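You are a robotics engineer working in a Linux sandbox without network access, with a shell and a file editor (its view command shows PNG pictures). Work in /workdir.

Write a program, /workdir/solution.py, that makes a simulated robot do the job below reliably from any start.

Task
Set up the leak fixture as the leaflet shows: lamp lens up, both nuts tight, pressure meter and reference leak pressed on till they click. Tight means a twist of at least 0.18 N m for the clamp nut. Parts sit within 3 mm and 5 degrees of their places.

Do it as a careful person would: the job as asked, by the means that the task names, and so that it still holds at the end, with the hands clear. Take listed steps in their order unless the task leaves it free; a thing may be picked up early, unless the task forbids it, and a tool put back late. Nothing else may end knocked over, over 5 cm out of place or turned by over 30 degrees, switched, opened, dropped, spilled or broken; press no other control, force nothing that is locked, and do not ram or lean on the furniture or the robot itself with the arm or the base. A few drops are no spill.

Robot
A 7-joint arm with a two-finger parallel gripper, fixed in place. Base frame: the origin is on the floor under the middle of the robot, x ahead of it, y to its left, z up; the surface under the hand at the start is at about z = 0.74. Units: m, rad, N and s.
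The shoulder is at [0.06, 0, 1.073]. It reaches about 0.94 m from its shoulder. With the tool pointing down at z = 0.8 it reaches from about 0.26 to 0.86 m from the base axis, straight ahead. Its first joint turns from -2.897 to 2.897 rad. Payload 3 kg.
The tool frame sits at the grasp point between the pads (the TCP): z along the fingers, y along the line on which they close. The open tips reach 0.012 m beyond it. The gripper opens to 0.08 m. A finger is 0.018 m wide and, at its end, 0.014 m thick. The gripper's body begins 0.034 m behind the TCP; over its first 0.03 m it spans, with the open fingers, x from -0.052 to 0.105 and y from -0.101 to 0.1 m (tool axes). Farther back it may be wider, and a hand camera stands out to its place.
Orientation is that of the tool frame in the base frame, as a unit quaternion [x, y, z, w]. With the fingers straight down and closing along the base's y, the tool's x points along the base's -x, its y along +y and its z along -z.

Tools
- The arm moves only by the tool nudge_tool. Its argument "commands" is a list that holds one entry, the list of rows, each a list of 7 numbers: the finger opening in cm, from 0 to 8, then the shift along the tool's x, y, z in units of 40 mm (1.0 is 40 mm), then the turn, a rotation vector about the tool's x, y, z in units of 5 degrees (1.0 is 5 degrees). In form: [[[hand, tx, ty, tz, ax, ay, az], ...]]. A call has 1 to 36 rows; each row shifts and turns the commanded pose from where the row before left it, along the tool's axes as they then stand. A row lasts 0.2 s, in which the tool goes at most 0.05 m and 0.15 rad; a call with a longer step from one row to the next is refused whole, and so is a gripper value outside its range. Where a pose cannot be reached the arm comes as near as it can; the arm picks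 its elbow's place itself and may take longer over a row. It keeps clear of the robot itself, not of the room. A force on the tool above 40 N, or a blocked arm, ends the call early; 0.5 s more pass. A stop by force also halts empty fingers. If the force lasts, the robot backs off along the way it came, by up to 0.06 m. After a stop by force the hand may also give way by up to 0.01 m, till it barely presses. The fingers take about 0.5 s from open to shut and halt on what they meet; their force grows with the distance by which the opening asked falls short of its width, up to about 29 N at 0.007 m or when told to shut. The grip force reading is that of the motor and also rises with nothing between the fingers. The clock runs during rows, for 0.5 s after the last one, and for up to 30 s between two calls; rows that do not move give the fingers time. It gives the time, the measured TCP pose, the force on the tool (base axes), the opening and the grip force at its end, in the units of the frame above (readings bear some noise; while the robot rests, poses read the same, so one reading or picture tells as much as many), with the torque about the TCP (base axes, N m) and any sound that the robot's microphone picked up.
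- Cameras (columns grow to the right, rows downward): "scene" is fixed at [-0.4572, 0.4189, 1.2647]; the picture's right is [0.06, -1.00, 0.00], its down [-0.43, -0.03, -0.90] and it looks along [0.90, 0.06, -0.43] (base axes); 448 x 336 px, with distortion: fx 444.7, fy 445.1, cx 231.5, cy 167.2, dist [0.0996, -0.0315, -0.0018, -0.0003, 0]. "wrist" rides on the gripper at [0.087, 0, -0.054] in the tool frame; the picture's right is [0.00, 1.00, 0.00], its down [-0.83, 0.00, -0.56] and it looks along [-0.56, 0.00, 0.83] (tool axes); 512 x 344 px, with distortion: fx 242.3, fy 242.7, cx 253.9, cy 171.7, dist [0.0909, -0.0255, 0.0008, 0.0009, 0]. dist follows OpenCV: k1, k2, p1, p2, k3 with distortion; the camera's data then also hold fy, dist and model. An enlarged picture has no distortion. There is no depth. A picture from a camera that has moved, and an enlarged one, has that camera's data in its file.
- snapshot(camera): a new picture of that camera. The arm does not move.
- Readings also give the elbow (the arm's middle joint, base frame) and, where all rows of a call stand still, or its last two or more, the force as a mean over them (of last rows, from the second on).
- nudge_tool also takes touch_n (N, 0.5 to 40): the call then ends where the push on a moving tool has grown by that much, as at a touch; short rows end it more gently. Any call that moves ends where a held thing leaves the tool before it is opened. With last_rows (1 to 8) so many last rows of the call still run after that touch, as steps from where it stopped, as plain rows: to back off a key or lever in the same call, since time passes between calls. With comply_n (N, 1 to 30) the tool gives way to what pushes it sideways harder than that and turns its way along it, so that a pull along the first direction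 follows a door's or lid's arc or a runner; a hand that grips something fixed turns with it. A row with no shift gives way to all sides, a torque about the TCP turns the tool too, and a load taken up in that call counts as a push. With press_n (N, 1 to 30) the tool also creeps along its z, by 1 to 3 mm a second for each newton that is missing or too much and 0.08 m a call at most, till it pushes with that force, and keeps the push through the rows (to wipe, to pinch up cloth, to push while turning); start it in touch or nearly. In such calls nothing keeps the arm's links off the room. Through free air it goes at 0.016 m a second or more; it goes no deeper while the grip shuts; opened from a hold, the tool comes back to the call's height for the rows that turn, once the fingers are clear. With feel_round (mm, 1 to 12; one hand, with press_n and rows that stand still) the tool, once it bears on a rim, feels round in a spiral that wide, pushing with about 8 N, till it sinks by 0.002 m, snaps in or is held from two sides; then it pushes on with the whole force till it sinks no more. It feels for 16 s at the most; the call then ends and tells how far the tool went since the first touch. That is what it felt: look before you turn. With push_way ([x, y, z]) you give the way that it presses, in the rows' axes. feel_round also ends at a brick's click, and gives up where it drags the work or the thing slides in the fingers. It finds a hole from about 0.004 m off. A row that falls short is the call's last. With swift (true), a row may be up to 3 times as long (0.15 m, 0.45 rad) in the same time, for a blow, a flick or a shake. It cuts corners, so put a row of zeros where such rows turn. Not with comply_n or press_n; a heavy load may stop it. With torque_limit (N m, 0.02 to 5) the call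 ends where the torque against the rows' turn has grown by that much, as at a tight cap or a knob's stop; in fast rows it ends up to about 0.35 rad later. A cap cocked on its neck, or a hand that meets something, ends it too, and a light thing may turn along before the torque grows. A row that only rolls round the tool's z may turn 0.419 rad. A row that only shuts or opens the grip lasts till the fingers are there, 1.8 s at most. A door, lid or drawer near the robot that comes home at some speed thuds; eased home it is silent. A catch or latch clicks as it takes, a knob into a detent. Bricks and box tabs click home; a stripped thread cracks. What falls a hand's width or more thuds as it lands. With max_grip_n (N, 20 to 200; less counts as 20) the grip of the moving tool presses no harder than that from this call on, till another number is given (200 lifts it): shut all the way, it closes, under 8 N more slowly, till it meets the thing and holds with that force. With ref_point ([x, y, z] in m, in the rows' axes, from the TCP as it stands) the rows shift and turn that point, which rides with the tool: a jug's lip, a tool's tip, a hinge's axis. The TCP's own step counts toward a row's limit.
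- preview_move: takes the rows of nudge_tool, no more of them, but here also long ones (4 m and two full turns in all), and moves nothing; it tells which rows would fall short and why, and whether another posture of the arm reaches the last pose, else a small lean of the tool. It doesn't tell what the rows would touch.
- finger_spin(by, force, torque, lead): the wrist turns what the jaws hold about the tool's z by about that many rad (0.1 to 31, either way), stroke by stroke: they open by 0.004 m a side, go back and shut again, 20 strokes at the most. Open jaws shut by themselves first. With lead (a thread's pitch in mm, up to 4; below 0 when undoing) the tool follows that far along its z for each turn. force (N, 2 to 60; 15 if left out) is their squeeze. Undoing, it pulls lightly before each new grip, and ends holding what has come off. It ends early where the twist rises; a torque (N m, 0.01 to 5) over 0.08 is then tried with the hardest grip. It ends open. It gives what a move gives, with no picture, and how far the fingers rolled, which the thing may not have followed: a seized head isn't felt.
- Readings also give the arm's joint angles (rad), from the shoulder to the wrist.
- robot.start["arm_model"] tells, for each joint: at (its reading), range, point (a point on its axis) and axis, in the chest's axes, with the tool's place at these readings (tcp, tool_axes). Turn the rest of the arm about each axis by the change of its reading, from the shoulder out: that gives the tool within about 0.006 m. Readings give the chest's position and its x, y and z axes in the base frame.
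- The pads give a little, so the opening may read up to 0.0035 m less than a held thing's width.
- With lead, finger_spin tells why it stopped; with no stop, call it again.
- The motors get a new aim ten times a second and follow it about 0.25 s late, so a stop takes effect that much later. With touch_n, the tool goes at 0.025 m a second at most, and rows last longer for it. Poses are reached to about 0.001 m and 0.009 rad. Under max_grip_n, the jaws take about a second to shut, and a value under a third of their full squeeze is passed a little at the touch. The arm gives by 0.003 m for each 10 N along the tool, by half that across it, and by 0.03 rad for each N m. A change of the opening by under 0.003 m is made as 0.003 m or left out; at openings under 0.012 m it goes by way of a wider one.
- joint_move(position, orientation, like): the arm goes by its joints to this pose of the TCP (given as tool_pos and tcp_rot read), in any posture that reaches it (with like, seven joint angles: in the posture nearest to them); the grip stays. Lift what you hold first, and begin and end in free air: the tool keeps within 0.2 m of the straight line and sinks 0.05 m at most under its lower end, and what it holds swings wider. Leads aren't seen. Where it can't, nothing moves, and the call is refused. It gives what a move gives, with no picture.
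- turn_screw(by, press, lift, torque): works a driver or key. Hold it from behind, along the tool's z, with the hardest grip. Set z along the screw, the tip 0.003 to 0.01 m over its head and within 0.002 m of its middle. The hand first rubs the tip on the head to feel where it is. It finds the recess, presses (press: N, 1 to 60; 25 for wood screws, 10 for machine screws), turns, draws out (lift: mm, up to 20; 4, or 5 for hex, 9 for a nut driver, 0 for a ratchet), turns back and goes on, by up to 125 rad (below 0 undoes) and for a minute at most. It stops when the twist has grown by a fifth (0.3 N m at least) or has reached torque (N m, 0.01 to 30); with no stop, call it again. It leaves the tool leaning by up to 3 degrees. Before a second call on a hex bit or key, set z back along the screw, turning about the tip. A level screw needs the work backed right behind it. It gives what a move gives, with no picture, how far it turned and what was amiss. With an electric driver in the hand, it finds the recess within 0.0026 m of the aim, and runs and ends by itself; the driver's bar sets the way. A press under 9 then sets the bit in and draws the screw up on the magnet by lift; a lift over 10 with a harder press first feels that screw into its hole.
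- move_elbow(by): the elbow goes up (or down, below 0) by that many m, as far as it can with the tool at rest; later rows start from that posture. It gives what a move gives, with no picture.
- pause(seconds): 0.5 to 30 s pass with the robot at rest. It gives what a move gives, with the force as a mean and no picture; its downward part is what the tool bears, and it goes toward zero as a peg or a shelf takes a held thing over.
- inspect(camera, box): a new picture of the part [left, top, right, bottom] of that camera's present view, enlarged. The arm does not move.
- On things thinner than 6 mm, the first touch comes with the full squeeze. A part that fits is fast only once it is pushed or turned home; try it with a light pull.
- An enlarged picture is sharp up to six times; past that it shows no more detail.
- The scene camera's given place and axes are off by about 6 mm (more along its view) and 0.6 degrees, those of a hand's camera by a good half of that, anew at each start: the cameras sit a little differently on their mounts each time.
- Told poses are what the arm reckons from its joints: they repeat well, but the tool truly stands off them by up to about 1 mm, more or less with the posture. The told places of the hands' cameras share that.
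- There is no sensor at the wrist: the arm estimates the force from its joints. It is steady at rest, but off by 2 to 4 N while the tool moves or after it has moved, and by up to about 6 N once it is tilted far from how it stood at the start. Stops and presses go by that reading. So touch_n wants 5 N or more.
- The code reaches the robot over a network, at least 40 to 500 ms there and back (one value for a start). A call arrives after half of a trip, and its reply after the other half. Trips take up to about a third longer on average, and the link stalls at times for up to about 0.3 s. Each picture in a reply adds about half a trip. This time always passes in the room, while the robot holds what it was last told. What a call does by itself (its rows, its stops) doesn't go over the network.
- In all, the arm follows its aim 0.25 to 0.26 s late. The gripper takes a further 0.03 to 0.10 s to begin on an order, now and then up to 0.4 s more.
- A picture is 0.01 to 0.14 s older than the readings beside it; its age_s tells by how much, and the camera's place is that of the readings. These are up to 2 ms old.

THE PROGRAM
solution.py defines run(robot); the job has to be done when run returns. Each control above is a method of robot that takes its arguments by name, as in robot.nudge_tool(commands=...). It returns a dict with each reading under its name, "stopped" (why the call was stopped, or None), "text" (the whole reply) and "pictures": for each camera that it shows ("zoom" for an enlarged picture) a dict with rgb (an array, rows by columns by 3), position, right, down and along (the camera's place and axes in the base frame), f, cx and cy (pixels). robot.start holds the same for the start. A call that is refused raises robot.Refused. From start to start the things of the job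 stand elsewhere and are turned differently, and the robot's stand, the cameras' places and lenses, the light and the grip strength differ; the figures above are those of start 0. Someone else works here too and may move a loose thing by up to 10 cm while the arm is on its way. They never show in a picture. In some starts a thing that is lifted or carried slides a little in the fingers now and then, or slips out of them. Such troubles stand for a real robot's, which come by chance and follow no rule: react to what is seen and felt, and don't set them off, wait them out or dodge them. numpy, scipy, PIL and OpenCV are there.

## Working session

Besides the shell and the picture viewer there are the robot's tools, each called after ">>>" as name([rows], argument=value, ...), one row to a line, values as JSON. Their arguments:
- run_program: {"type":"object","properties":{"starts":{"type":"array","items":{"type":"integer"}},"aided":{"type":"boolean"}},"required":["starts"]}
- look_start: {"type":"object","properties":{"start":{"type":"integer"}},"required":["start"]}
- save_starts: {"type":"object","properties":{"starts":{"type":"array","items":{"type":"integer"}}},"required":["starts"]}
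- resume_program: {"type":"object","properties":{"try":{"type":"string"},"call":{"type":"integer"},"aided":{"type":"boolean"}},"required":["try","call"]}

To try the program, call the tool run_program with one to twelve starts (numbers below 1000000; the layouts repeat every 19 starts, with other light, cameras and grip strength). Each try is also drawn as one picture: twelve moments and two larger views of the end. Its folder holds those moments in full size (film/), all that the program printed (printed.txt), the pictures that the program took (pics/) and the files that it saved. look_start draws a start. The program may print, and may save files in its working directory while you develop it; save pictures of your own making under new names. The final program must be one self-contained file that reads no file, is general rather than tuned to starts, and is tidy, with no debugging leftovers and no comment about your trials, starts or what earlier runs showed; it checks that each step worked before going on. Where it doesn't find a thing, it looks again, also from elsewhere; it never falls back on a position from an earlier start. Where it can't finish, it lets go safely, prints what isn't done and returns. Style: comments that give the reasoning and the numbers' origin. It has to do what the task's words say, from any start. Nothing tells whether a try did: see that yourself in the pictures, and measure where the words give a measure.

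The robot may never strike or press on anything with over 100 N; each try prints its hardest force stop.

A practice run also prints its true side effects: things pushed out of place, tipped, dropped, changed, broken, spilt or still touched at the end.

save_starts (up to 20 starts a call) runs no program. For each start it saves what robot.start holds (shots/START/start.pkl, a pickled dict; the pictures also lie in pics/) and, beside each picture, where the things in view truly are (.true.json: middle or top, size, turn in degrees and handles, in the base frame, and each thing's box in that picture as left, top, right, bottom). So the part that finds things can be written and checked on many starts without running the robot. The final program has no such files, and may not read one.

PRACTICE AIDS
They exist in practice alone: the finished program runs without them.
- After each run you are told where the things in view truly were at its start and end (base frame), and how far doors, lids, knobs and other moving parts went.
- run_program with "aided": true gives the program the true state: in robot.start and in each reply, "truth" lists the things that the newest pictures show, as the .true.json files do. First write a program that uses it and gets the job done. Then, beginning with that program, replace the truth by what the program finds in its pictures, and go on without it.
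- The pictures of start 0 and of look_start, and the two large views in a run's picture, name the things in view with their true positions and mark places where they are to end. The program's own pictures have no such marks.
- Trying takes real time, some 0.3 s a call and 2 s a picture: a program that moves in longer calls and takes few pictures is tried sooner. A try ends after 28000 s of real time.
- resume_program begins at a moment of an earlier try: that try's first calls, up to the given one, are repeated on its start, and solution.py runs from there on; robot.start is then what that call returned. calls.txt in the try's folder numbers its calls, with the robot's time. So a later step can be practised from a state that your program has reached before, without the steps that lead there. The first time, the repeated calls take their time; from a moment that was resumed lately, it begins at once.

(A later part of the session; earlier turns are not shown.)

>>> run_program(starts=[231,237,238,239,240,241,242,243,244,245,246,247])

```text
start 231: the program ran to its end; ended at 798 s after 295 calls; force stops 0; side effects: none; picture: runs/098_start231/film.png
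truly, at the start (base frame, m): nylon nest middle [0.435, 0.562, 0.758], turned 105.0 degrees; seal ring middle [0.341, 0.476, 0.755], turned 159.0 degrees; deck lamp middle [0.638, 0.524, 0.757], turned 95.0 degrees; test bell middle [0.342, 0.7, 0.755], turned -1.0 degrees; clamp bar middle [0.448, 0.191, 0.747], turned -113.0 degrees; pressure meter middle [0.708, 0.251, 0.759], turned -64.0 degrees; reference leak middle [0.776, 0.021, 0.751], turned 136.0 degrees; clamp nut middle [0.695, 0.471, 0.75], turned -168.0 degrees; clamp nut middle [0.779, 0.228, 0.75], turned 172.0 degrees
truly, at the end (base frame, m): nylon nest middle [0.612, 0.399, 0.778], turned 135.0 degrees; seal ring middle [0.612, 0.4, 0.788], turned 92.0 degrees; deck lamp middle [0.613, 0.4, 0.792], turned 83.0 degrees; test bell middle [0.612, 0.399, 0.806], turned -62.0 degrees; clamp bar middle [0.612, 0.4, 0.829], turned 135.0 degrees; pressure meter middle [0.518, 0.419, 0.788], turned 131.0 degrees; reference leak middle [0.631, 0.306, 0.79], turned -42.0 degrees; clamp nut middle [0.661, 0.35, 0.846], turned 2.0 degrees; clamp nut middle [0.562, 0.449, 0.846], turned 169.0 degrees
fit the nest: it is not where it was
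The fixture is set up.

start 237: the program ran to its end; ended at 914 s after 304 calls; force stops 0; side effects: none; picture: runs/098_start237/film.png
truly, at the start (base frame, m): nylon nest middle [0.2, 0.648, 0.758], turned -83.0 degrees; seal ring middle [0.18, 0.784, 0.755], turned 167.0 degrees; deck lamp middle [0.321, 0.746, 0.757], turned 149.0 degrees; test bell middle [0.533, 0.671, 0.755], turned -103.0 degrees; clamp bar middle [0.679, 0.237, 0.747], turned -116.0 degrees; pressure meter middle [0.518, 0.33, 0.759], turned 40.0 degrees; reference leak middle [0.618, 0.383, 0.751], turned 59.0 degrees; clamp nut middle [0.457, 0.299, 0.75], turned 175.0 degrees; clamp nut middle [0.36, 0.398, 0.75], turned -97.0 degrees
truly, at the end (base frame, m): nylon nest middle [0.435, 0.577, 0.778], turned -45.0 degrees; seal ring middle [0.435, 0.577, 0.788], turned 75.0 degrees; deck lamp middle [0.435, 0.576, 0.792], turned 168.0 degrees; test bell middle [0.436, 0.577, 0.806], turned 132.0 degrees; clamp bar middle [0.435, 0.576, 0.829], turned -45.0 degrees; pressure meter middle [0.342, 0.596, 0.788], turned 154.0 degrees; reference leak middle [0.455, 0.483, 0.79], turned -40.0 degrees; clamp nut middle [0.385, 0.626, 0.846], turned 170.0 degrees; clamp nut middle [0.484, 0.527, 0.846], turned -119.0 degrees
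fit the pressure meter: it is not between the fingers
fit the pressure meter: it has to be taken another way
The fixture is set up.

start 238: the program ran to its end; ended at 843 s after 313 calls; force stops 0; side effects: none; picture: runs/098_start238/film.png
truly, at the start (base frame, m): nylon nest middle [0.62, 0.551, 0.758], turned -22.0 degrees; seal ring middle [0.421, 0.666, 0.755], turned 101.0 degrees; deck lamp middle [0.249, 0.578, 0.757], turned -25.0 degrees; test bell middle [0.391, 0.446, 0.755], turned 143.0 degrees; clamp bar middle [0.873, 0.092, 0.747], turned 11.0 degrees; pressure meter middle [0.552, 0.163, 0.759], turned 22.0 degrees; reference leak middle [0.727, 0.19, 0.751], turned 142.0 degrees; clamp nut middle [0.777, 0.363, 0.75], turned -99.0 degrees; clamp nut middle [0.705, 0.125, 0.75], turned -139.0 degrees
truly, at the end (base frame, m): nylon nest middle [0.612, 0.4, 0.778], turned -45.0 degrees; seal ring middle [0.613, 0.4, 0.788], turned -173.0 degrees; deck lamp middle [0.611, 0.399, 0.792], turned -87.0 degrees; test bell middle [0.612, 0.399, 0.806], turned 107.0 degrees; clamp bar middle [0.611, 0.4, 0.829], turned -44.0 degrees; pressure meter middle [0.518, 0.419, 0.788], turned 62.0 degrees; reference leak middle [0.631, 0.306, 0.79], turned -126.0 degrees; clamp nut middle [0.661, 0.35, 0.846], turned -138.0 degrees; clamp nut middle [0.562, 0.449, 0.846], turned -135.0 degrees
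fit the pressure meter: it is not between the fingers
fit the pressure meter: it has to be taken another way
The fixture is set up.

start 239: the program ran to its end; ended at 769 s after 311 calls; force stops 0; side effects: none; picture: runs/098_start239/film.png
truly, at the start (base frame, m): nylon nest middle [0.225, 0.494, 0.758], turned 98.0 degrees; seal ring middle [0.09, 0.712, 0.755], turned 146.0 degrees; deck lamp middle [-0.002, 0.774, 0.757], turned 79.0 degrees; test bell middle [0.077, 0.841, 0.755], turned 133.0 degrees; clamp bar middle [0.666, 0.467, 0.747], turned -140.0 degrees; pressure meter middle [0.455, 0.379, 0.759], turned -48.0 degrees; reference leak middle [0.542, 0.543, 0.751], turned 142.0 degrees; clamp nut middle [0.741, 0.441, 0.75], turned -24.0 degrees; clamp nut middle [0.416, 0.453, 0.75], turned 91.0 degrees; seal rest middle [0.09, 0.712, 0.746], turned 56.0 degrees
truly, at the end (base frame, m): nylon nest middle [0.365, 0.647, 0.778], turned 135.0 degrees; seal ring middle [0.365, 0.648, 0.788], turned -176.0 degrees; deck lamp middle [0.365, 0.646, 0.792], turned 74.0 degrees; test bell middle [0.365, 0.647, 0.806], turned 136.0 degrees; clamp bar middle [0.365, 0.647, 0.829], turned -45.0 degrees; pressure meter middle [0.271, 0.667, 0.788], turned 91.0 degrees; reference leak middle [0.384, 0.554, 0.79], turned -64.0 degrees; clamp nut middle [0.414, 0.598, 0.846], turned -20.0 degrees; clamp nut middle [0.315, 0.697, 0.846], turned 76.0 degrees
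The fixture is set up.

start 240: the program ran to its end; ended at 959 s after 438 calls; force stops 0; side effects: none; picture: runs/098_start240/film.png
truly, at the start (base frame, m): nylon nest middle [0.237, 0.509, 0.758], turned -103.0 degrees; seal ring middle [0.303, 0.826, 0.755], turned 138.0 degrees; deck lamp middle [0.416, 0.324, 0.757], turned 111.0 degrees; test bell middle [0.332, 0.619, 0.755], turned 64.0 degrees; clamp bar middle [0.672, 0.335, 0.747], turned 130.0 degrees; pressure meter middle [0.754, 0.398, 0.759], turned 131.0 degrees; reference leak middle [0.699, 0.512, 0.751], turned -12.0 degrees; clamp nut middle [0.627, 0.282, 0.75], turned 141.0 degrees; clamp nut middle [0.688, 0.436, 0.75], turned 68.0 degrees
truly, at the end (base frame, m): nylon nest middle [0.506, 0.505, 0.778], turned -45.0 degrees; seal ring middle [0.506, 0.506, 0.788], turned -12.0 degrees; deck lamp middle [0.507, 0.505, 0.792], turned 154.0 degrees; test bell middle [0.506, 0.505, 0.806], turned 34.0 degrees; clamp bar middle [0.506, 0.505, 0.829], turned -45.0 degrees; pressure meter middle [0.412, 0.525, 0.788], turned 127.0 degrees; reference leak middle [0.525, 0.412, 0.79], turned -18.0 degrees; clamp nut middle [0.456, 0.555, 0.846], turned 141.0 degrees; clamp nut middle [0.555, 0.456, 0.846], turned 144.0 degrees
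fit the seal ring: it slipped out of the fingers
fit the bell: it slipped out of the fingers
fit the nut on the red side: it slipped out of the fingers
The fixture is set up.

start 241: the program ran to its end; ended at 840 s after 350 calls; force stops 0; side effects: none; picture: runs/098_start241/film.png
truly, at the start (base frame, m): nylon nest middle [0.385, 0.378, 0.758], turned -163.0 degrees; seal ring middle [0.183, 0.633, 0.755], turned 170.0 degrees; deck lamp middle [0.402, 0.602, 0.757], turned -60.0 degrees; test bell middle [0.34, 0.773, 0.755], turned 47.0 degrees; clamp bar middle [0.848, 0.348, 0.747], turned -24.0 degrees; pressure meter middle [0.762, 0.151, 0.759], turned -147.0 degrees; reference leak middle [0.555, 0.137, 0.751], turned 177.0 degrees; clamp nut middle [0.428, 0.249, 0.75], turned -179.0 degrees; clamp nut middle [0.679, 0.195, 0.75], turned -75.0 degrees; seal rest middle [0.183, 0.633, 0.746], turned 80.0 degrees
truly, at the end (base frame, m): nylon nest middle [0.542, 0.47, 0.778], turned 135.0 degrees; seal ring middle [0.542, 0.471, 0.788], turned -173.0 degrees; deck lamp middle [0.542, 0.47, 0.792], turned -56.0 degrees; test bell middle [0.543, 0.47, 0.806], turned 74.0 degrees; clamp bar middle [0.542, 0.47, 0.829], turned -45.0 degrees; pressure meter middle [0.448, 0.49, 0.788], turned -43.0 degrees; reference leak middle [0.561, 0.377, 0.79], turned -42.0 degrees; clamp nut middle [0.59, 0.421, 0.846], turned 168.0 degrees; clamp nut middle [0.491, 0.52, 0.846], turned -71.0 degrees
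fit the pressure meter: it slipped out of the fingers
The fixture is set up.

start 242: the program ran to its end; ended at 807 s after 324 calls; force stops 0; side effects: none; picture: runs/098_start242/film.png
truly, at the start (base frame, m): nylon nest middle [0.406, 0.564, 0.758], turned 24.0 degrees; seal ring middle [0.304, 0.676, 0.755], turned 131.0 degrees; deck lamp middle [0.639, 0.516, 0.757], turned -40.0 degrees; test bell middle [0.49, 0.655, 0.755], turned 75.0 degrees; clamp bar middle [0.517, 0.267, 0.747], turned 124.0 degrees; pressure meter middle [0.416, 0.374, 0.759], turned -22.0 degrees; reference leak middle [0.734, 0.467, 0.751], turned -125.0 degrees; clamp nut middle [0.781, 0.421, 0.75], turned 122.0 degrees; clamp nut middle [0.643, 0.278, 0.75], turned -139.0 degrees
truly, at the end (base frame, m): nylon nest middle [0.577, 0.435, 0.778], turned -45.0 degrees; seal ring middle [0.577, 0.436, 0.788], turned 87.0 degrees; deck lamp middle [0.577, 0.436, 0.792], turned -78.0 degrees; test bell middle [0.577, 0.434, 0.806], turned 24.0 degrees; clamp bar middle [0.576, 0.436, 0.829], turned -45.0 degrees; pressure meter middle [0.483, 0.455, 0.788], turned 109.0 degrees; reference leak middle [0.596, 0.342, 0.79], turned -63.0 degrees; clamp nut middle [0.626, 0.385, 0.846], turned 121.0 degrees; clamp nut middle [0.527, 0.484, 0.846], turned -90.0 degrees
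fit the nest: it is not between the fingers
fit the nest: it is not where it was
The fixture is set up.

start 243: the program ran to its end; ended at 884 s after 354 calls; force stops 0; side effects: none; picture: runs/098_start243/film.png
truly, at the start (base frame, m): nylon nest middle [0.53, 0.605, 0.758], turned 0.0 degrees; seal ring middle [0.362, 0.757, 0.755], turned 98.0 degrees; deck lamp middle [0.759, 0.364, 0.757], turned -156.0 degrees; test bell middle [0.424, 0.669, 0.755], turned 158.0 degrees; clamp bar middle [0.753, 0.143, 0.747], turned 60.0 degrees; pressure meter middle [0.736, 0.272, 0.759], turned 158.0 degrees; reference leak middle [0.855, 0.256, 0.751], turned 72.0 degrees; clamp nut middle [0.718, 0.454, 0.75], turned -169.0 degrees; clamp nut middle [0.481, 0.347, 0.75], turned -3.0 degrees
truly, at the end (base frame, m): nylon nest middle [0.577, 0.435, 0.778], turned -45.0 degrees; seal ring middle [0.576, 0.435, 0.788], turned 107.0 degrees; deck lamp middle [0.576, 0.436, 0.792], turned -177.0 degrees; test bell middle [0.577, 0.436, 0.806], turned 177.0 degrees; clamp bar middle [0.576, 0.436, 0.829], turned -45.0 degrees; pressure meter middle [0.483, 0.455, 0.788], turned -79.0 degrees; reference leak middle [0.596, 0.342, 0.79], turned -63.0 degrees; clamp nut middle [0.626, 0.385, 0.846], turned -16.0 degrees; clamp nut middle [0.527, 0.484, 0.846], turned -27.0 degrees
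fit the nest: it is not where it was
fit the seal ring: the fingers did not shut on it
fit the seal ring: the fingers did not shut on it
fit the seal ring: it has to be taken another way
The fixture is set up.

start 244: the program ran to its end; ended at 733 s after 306 calls; force stops 0; side effects: none; picture: runs/098_start244/film.png
truly, at the start (base frame, m): nylon nest middle [0.455, 0.556, 0.758], turned -160.0 degrees; seal ring middle [0.367, 0.665, 0.755], turned 136.0 degrees; deck lamp middle [0.434, 0.35, 0.757], turned -44.0 degrees; test bell middle [0.726, 0.484, 0.755], turned 148.0 degrees; clamp bar middle [0.826, 0.362, 0.747], turned -33.0 degrees; pressure meter middle [0.849, 0.165, 0.759], turned 169.0 degrees; reference leak middle [0.744, 0.238, 0.751], turned 56.0 degrees; clamp nut middle [0.658, 0.221, 0.75], turned 128.0 degrees; clamp nut middle [0.683, 0.049, 0.75], turned 120.0 degrees; seal rest middle [0.367, 0.665, 0.746], turned 46.0 degrees
truly, at the end (base frame, m): nylon nest middle [0.612, 0.399, 0.778], turned 135.0 degrees; seal ring middle [0.613, 0.4, 0.788], turned 83.0 degrees; deck lamp middle [0.611, 0.4, 0.792], turned -80.0 degrees; test bell middle [0.612, 0.4, 0.806], turned 143.0 degrees; clamp bar middle [0.612, 0.399, 0.829], turned -45.0 degrees; pressure meter middle [0.518, 0.419, 0.788], turned -164.0 degrees; reference leak middle [0.631, 0.306, 0.79], turned -19.0 degrees; clamp nut middle [0.661, 0.35, 0.846], turned 83.0 degrees; clamp nut middle [0.562, 0.449, 0.846], turned 139.0 degrees
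The fixture is set up.

start 245: the program ran to its end; ended at 904 s after 356 calls; force stops 0; side effects: none; picture: runs/098_start245/film.png
truly, at the start (base frame, m): nylon nest middle [0.374, 0.587, 0.758], turned -168.0 degrees; seal ring middle [0.387, 0.732, 0.755], turned 105.0 degrees; deck lamp middle [0.523, 0.62, 0.757], turned 59.0 degrees; test bell middle [0.158, 0.629, 0.755], turned -67.0 degrees; clamp bar middle [0.485, 0.219, 0.747], turned 173.0 degrees; pressure meter middle [0.462, 0.36, 0.759], turned 145.0 degrees; reference leak middle [0.76, 0.413, 0.751], turned -19.0 degrees; clamp nut middle [0.664, 0.523, 0.75], turned 81.0 degrees; clamp nut middle [0.74, 0.263, 0.75], turned -49.0 degrees
truly, at the end (base frame, m): nylon nest middle [0.541, 0.47, 0.778], turned 135.0 degrees; seal ring middle [0.542, 0.471, 0.788], turned -173.0 degrees; deck lamp middle [0.541, 0.47, 0.792], turned 95.0 degrees; test bell middle [0.542, 0.471, 0.806], turned -135.0 degrees; clamp bar middle [0.541, 0.471, 0.829], turned -45.0 degrees; pressure meter middle [0.448, 0.49, 0.788], turned -76.0 degrees; reference leak middle [0.561, 0.377, 0.79], turned -63.0 degrees; clamp nut middle [0.59, 0.421, 0.846], turned -133.0 degrees; clamp nut middle [0.491, 0.52, 0.846], turned -36.0 degrees
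fit the bar: it slipped out of the fingers
The fixture is set up.

start 246: the program ran to its end; ended at 740 s after 304 calls; force stops 0; side effects: none; picture: runs/098_start246/film.png
truly, at the start (base frame, m): nylon nest middle [0.413, 0.63, 0.758], turned -141.0 degrees; seal ring middle [0.362, 0.726, 0.755], turned 169.0 degrees; deck lamp middle [0.534, 0.578, 0.757], turned -4.0 degrees; test bell middle [0.344, 0.492, 0.755], turned -43.0 degrees; clamp bar middle [0.86, 0.35, 0.747], turned 129.0 degrees; pressure meter middle [0.692, 0.468, 0.759], turned 31.0 degrees; reference leak middle [0.709, 0.188, 0.751], turned 24.0 degrees; clamp nut middle [0.53, 0.126, 0.75], turned -129.0 degrees; clamp nut middle [0.826, 0.22, 0.75], turned -48.0 degrees
truly, at the end (base frame, m): nylon nest middle [0.576, 0.435, 0.778], turned 135.0 degrees; seal ring middle [0.576, 0.435, 0.788], turned 77.0 degrees; deck lamp middle [0.575, 0.435, 0.792], turned -48.0 degrees; test bell middle [0.576, 0.435, 0.806], turned -95.0 degrees; clamp bar middle [0.577, 0.435, 0.829], turned 135.0 degrees; pressure meter middle [0.483, 0.455, 0.788], turned 10.0 degrees; reference leak middle [0.596, 0.342, 0.79], turned -39.0 degrees; clamp nut middle [0.527, 0.484, 0.846], turned -127.0 degrees; clamp nut middle [0.626, 0.385, 0.846], turned -67.0 degrees
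The fixture is set up.

start 247: the program ran to its end; ended at 716 s after 295 calls; force stops 0; side effects: none; picture: runs/098_start247/film.png
truly, at the start (base frame, m): nylon nest middle [0.302, 0.602, 0.758], turned 61.0 degrees; seal ring middle [0.233, 0.748, 0.755], turned 157.0 degrees; deck lamp middle [0.132, 0.661, 0.757], turned 36.0 degrees; test bell middle [0.455, 0.704, 0.755], turned -133.0 degrees; clamp bar middle [0.805, 0.28, 0.747], turned 77.0 degrees; pressure meter middle [0.607, 0.147, 0.759], turned 138.0 degrees; reference leak middle [0.595, 0.336, 0.751], turned 59.0 degrees; clamp nut middle [0.644, 0.577, 0.75], turned 132.0 degrees; clamp nut middle [0.697, 0.521, 0.75], turned -71.0 degrees
truly, at the end (base frame, m): nylon nest middle [0.506, 0.506, 0.778], turned -45.0 degrees; seal ring middle [0.506, 0.506, 0.788], turned -179.0 degrees; deck lamp middle [0.506, 0.505, 0.792], turned 39.0 degrees; test bell middle [0.506, 0.506, 0.806], turned -90.0 degrees; clamp bar middle [0.506, 0.506, 0.829], turned 135.0 degrees; pressure meter middle [0.412, 0.525, 0.788], turned -56.0 degrees; reference leak middle [0.525, 0.412, 0.79], turned -18.0 degrees; clamp nut middle [0.555, 0.456, 0.846], turned 85.0 degrees; clamp nut middle [0.456, 0.555, 0.846], turned -81.0 degrees
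The fixture is set up.
```

```bash
cd /workdir && ls -t tmp | head -30; cat tmp/sheet.py; ls runs/098_start240/pics | head; ls runs/098_start240/pics | wc -l; cat runs/098_start240/pics/$(ls runs/098_start240/pics | grep json | sed -n 20p); grep -n "lens" solution.py | head -20
```

```text
solution_098.py
solution_093.py
solution_091.py
a.png
scan.py
solution_085.py
det.pkl
det.py
cast3.py
cast2.py
cast.pkl
cast.py
solution_084.py
lampsheet.py
s205b.png
s205a.png
s201.png
sheet.py
solution_083.py
e31.py
q.py
e30.py
flatnuts.pkl
g2.py
g1.py
e29.py
tab2.py
tab.py
load.py
e28.py
import sys,cv2,numpy as np,glob,os
run,a,b,nc,k=sys.argv[1],int(sys.argv[2]),int(sys.argv[3]),int(sys.argv[4]),float(sys.argv[5])
ims=[]
T={int(l.split()[0]):l.split()[1] for l in open(f'runs/{run}/calls.txt') if l[0].isdigit()}
for f in sorted(glob.glob(f'runs/{run}/pics/*_zoom.png')):
    n=int(os.path.basename(f)[:3])
    if a<=n<=b:
        im=cv2.resize(cv2.imread(f),(int(512*k),int(344*k)),interpolation=cv2.INTER_AREA)
        cv2.putText(im,f'{n} {T.get(n)}s',(2,12),0,.4,(0,255,255));ims.append(im)
h,w=ims[0].shape[:2];nr=-(-len(ims)//nc);o=np.zeros((nr*h,nc*w,3),np.uint8)
for j,i in enumerate(ims): o[j//nc*h:j//nc*h+h,j%nc*w:j%nc*w+w]=i
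cv2.imwrite(sys.argv[6],o);print(len(ims))
000_scene.json
000_scene.png
000_wrist.json
000_wrist.png
001_zoom.json
001_zoom.png
003_zoom.json
003_zoom.png
004_zoom.json
004_zoom.png
400
{"position": [0.1813, 0.5153, 1.1693], "right": [-0.9738, 0.2276, 0.002], "down": [0.2115, 0.9015, 0.3776], "along": [0.0841, 0.3681, -0.9259], "f": 252.8, "cx": 254.9, "cy": 172.7, "age_s": 0.033}3:The leaflet's order is: nest on the dowels, seal ring round its collar, lamp in the nest with the lens up, bell, bar
244:    """The black body, and the lens with its yellow chip. Seen at a flat angle, an end glares all over."""
914:        self.lens = robot.start['pictures']['wrist']
915:        self.camera = inv(self.pose) @ camera_pose(self.lens)  # as told, in the tool frame
1089:        size = np.array(self.lens['rgb'].shape[1::-1], float)
1094:            flat *= 1 + self.lens['dist'][0] * np.minimum(np.sum(flat ** 2, 1, keepdims=True), 1.0)
1095:            pixels = np.clip(flat * self.lens['f'] + [self.lens['cx'], self.lens['cy']], 0, size)
```

View /workdir/runs/098_start240/film.png

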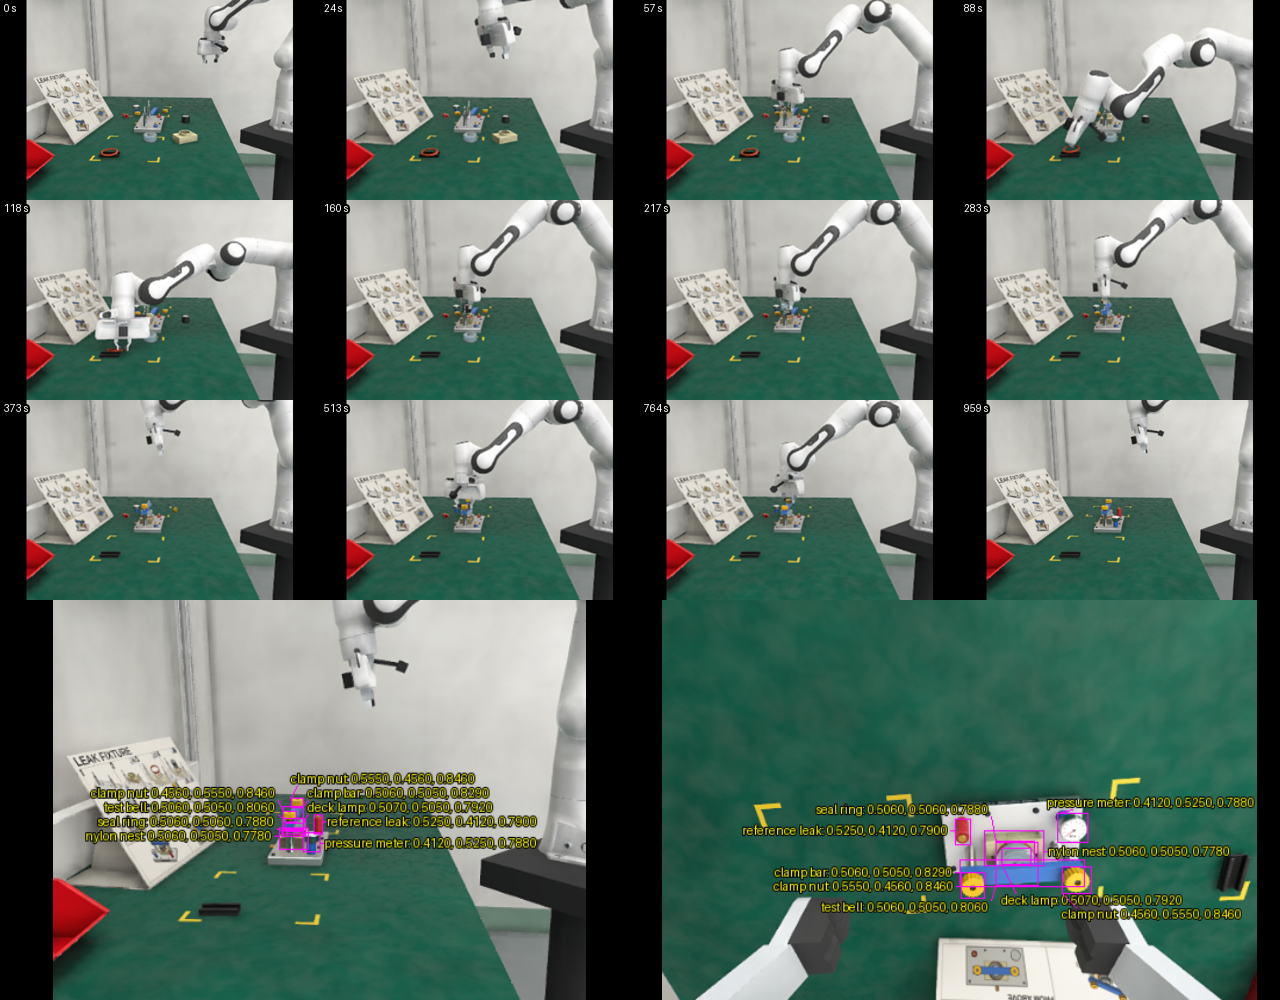

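```bash
cd /workdir && cat tmp/lampsheet.py; sed -e 's/084/098/g' tmp/lampsheet.py > tmp/lampsheet2.py
```

```text
# for each run: the pictures that look at the nest's middle from close by; keep the last one that shows the bare lamp's chip
import sys,cv2,numpy as np,glob,json,re,os
ims=[]
P={200:(.612,.4),201:(.364,.648),202:(.506,.506),203:(.541,.47),205:(.577,.435),206:(.611,.4),207:(.541,.471),208:(.576,.436),209:(.506,.506),210:(.576,.435),211:(.506,.506),212:(.612,.399)}
for s,(x,y) in P.items():
    best=None
    for f in sorted(glob.glob(f'runs/084_start{s}/pics/*_zoom.json')):
        d=json.load(open(f)); p=np.array([x,y,0.8086])-np.array(d['position'])
        z=p@np.array(d['along'])
        if not 0.05<z<0.2: continue
        u=d['cx']+d['f']*(p@np.array(d['right']))/z; v=d['cy']+d['f']*(p@np.array(d['down']))/z
        im=cv2.imread(f[:-4]+'png')
        if 30<u<im.shape[1]-30 and 30<v<im.shape[0]-30:
            h=cv2.cvtColor(im[int(v)-25:int(v)+25,int(u)-25:int(u)+25],cv2.COLOR_BGR2HSV)
            yel=((h[...,0]>18)&(h[...,0]<35)&(h[...,1]>130)&(h[...,2]>120)).mean()
            if 0.08<yel<0.7 and int(os.path.basename(f)[:3])<175: best=(f,im)
    im=cv2.resize(best[1],(256,172)) if best else np.zeros((172,256,3),np.uint8)
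    cv2.putText(im,f'{s} {os.path.basename(best[0])[:3] if best else None}',(2,14),0,.5,(0,255,255));ims.append(im)
cv2.imwrite('tmp/a.png',np.vstack([np.hstack(ims[k:k+4]) for k in (0,4,8)]))
```

```bash
cd /workdir && sed -i 's/^P=.*/P={231:(.612,.4),237:(.435,.577),238:(.612,.4),239:(.365,.647),240:(.506,.505),241:(.542,.47),242:(.577,.435),243:(.577,.435),244:(.612,.4),245:(.541,.47),246:(.576,.435),247:(.506,.506)}/' tmp/lampsheet2.py && python3 tmp/lampsheet2.py && cmp solution.py tmp/solution_098.py && echo final_in_place && grep -niE "start [0-9]|trial|debug|TODO|open\(|pickle" solution.py; sed -n 1,30p solution.py
```

```text
final_in_place
"""Set up the leak fixture as its leaflet shows.

The leaflet's order is: nest on the dowels, seal ring round its collar, lamp in the nest with the lens up, bell, bar
over the studs, both nuts tight, pressure meter on the blue port and reference leak on the red one.

Every part has to go onto guides with about 2 mm of lead-in, which is less than the cameras' told places are off by.
So the hand camera is first calibrated on the fingers, and each thing is measured by fitting its outline to an
enlarged picture from close by: before it is taken, in the fingers, over its place, and after it is let go. A step
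that this doesn't bear out is started over: a part that has been moved or has fallen is looked for again, and
righted if it has tumbled.
"""
import copy
import itertools
from dataclasses import dataclass
from functools import partial

import cv2
import numpy as np
from scipy.ndimage import gaussian_filter1d
from scipy.spatial.transform import Rotation

# ---------------------------------------------------------------------------
# Geometry. Lengths are millimetres and angles degrees throughout; the robot's
# metres are converted where they come in and go out. Poses are 4 x 4 matrices.
# ---------------------------------------------------------------------------

UP = np.array([0.0, 0.0, 1.0])


def shift(x=0.0, y=0.0, z=0.0):
```

View /workdir/tmp/a.png

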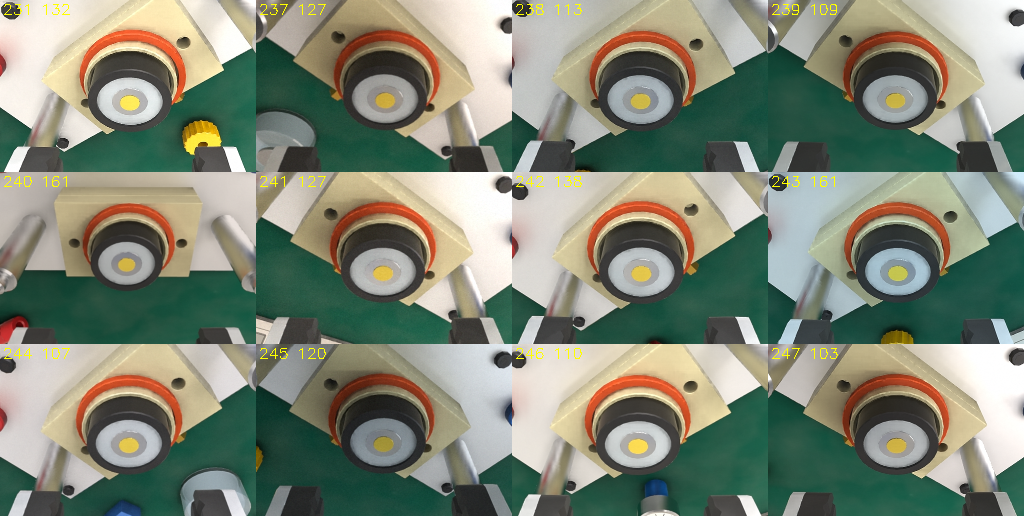

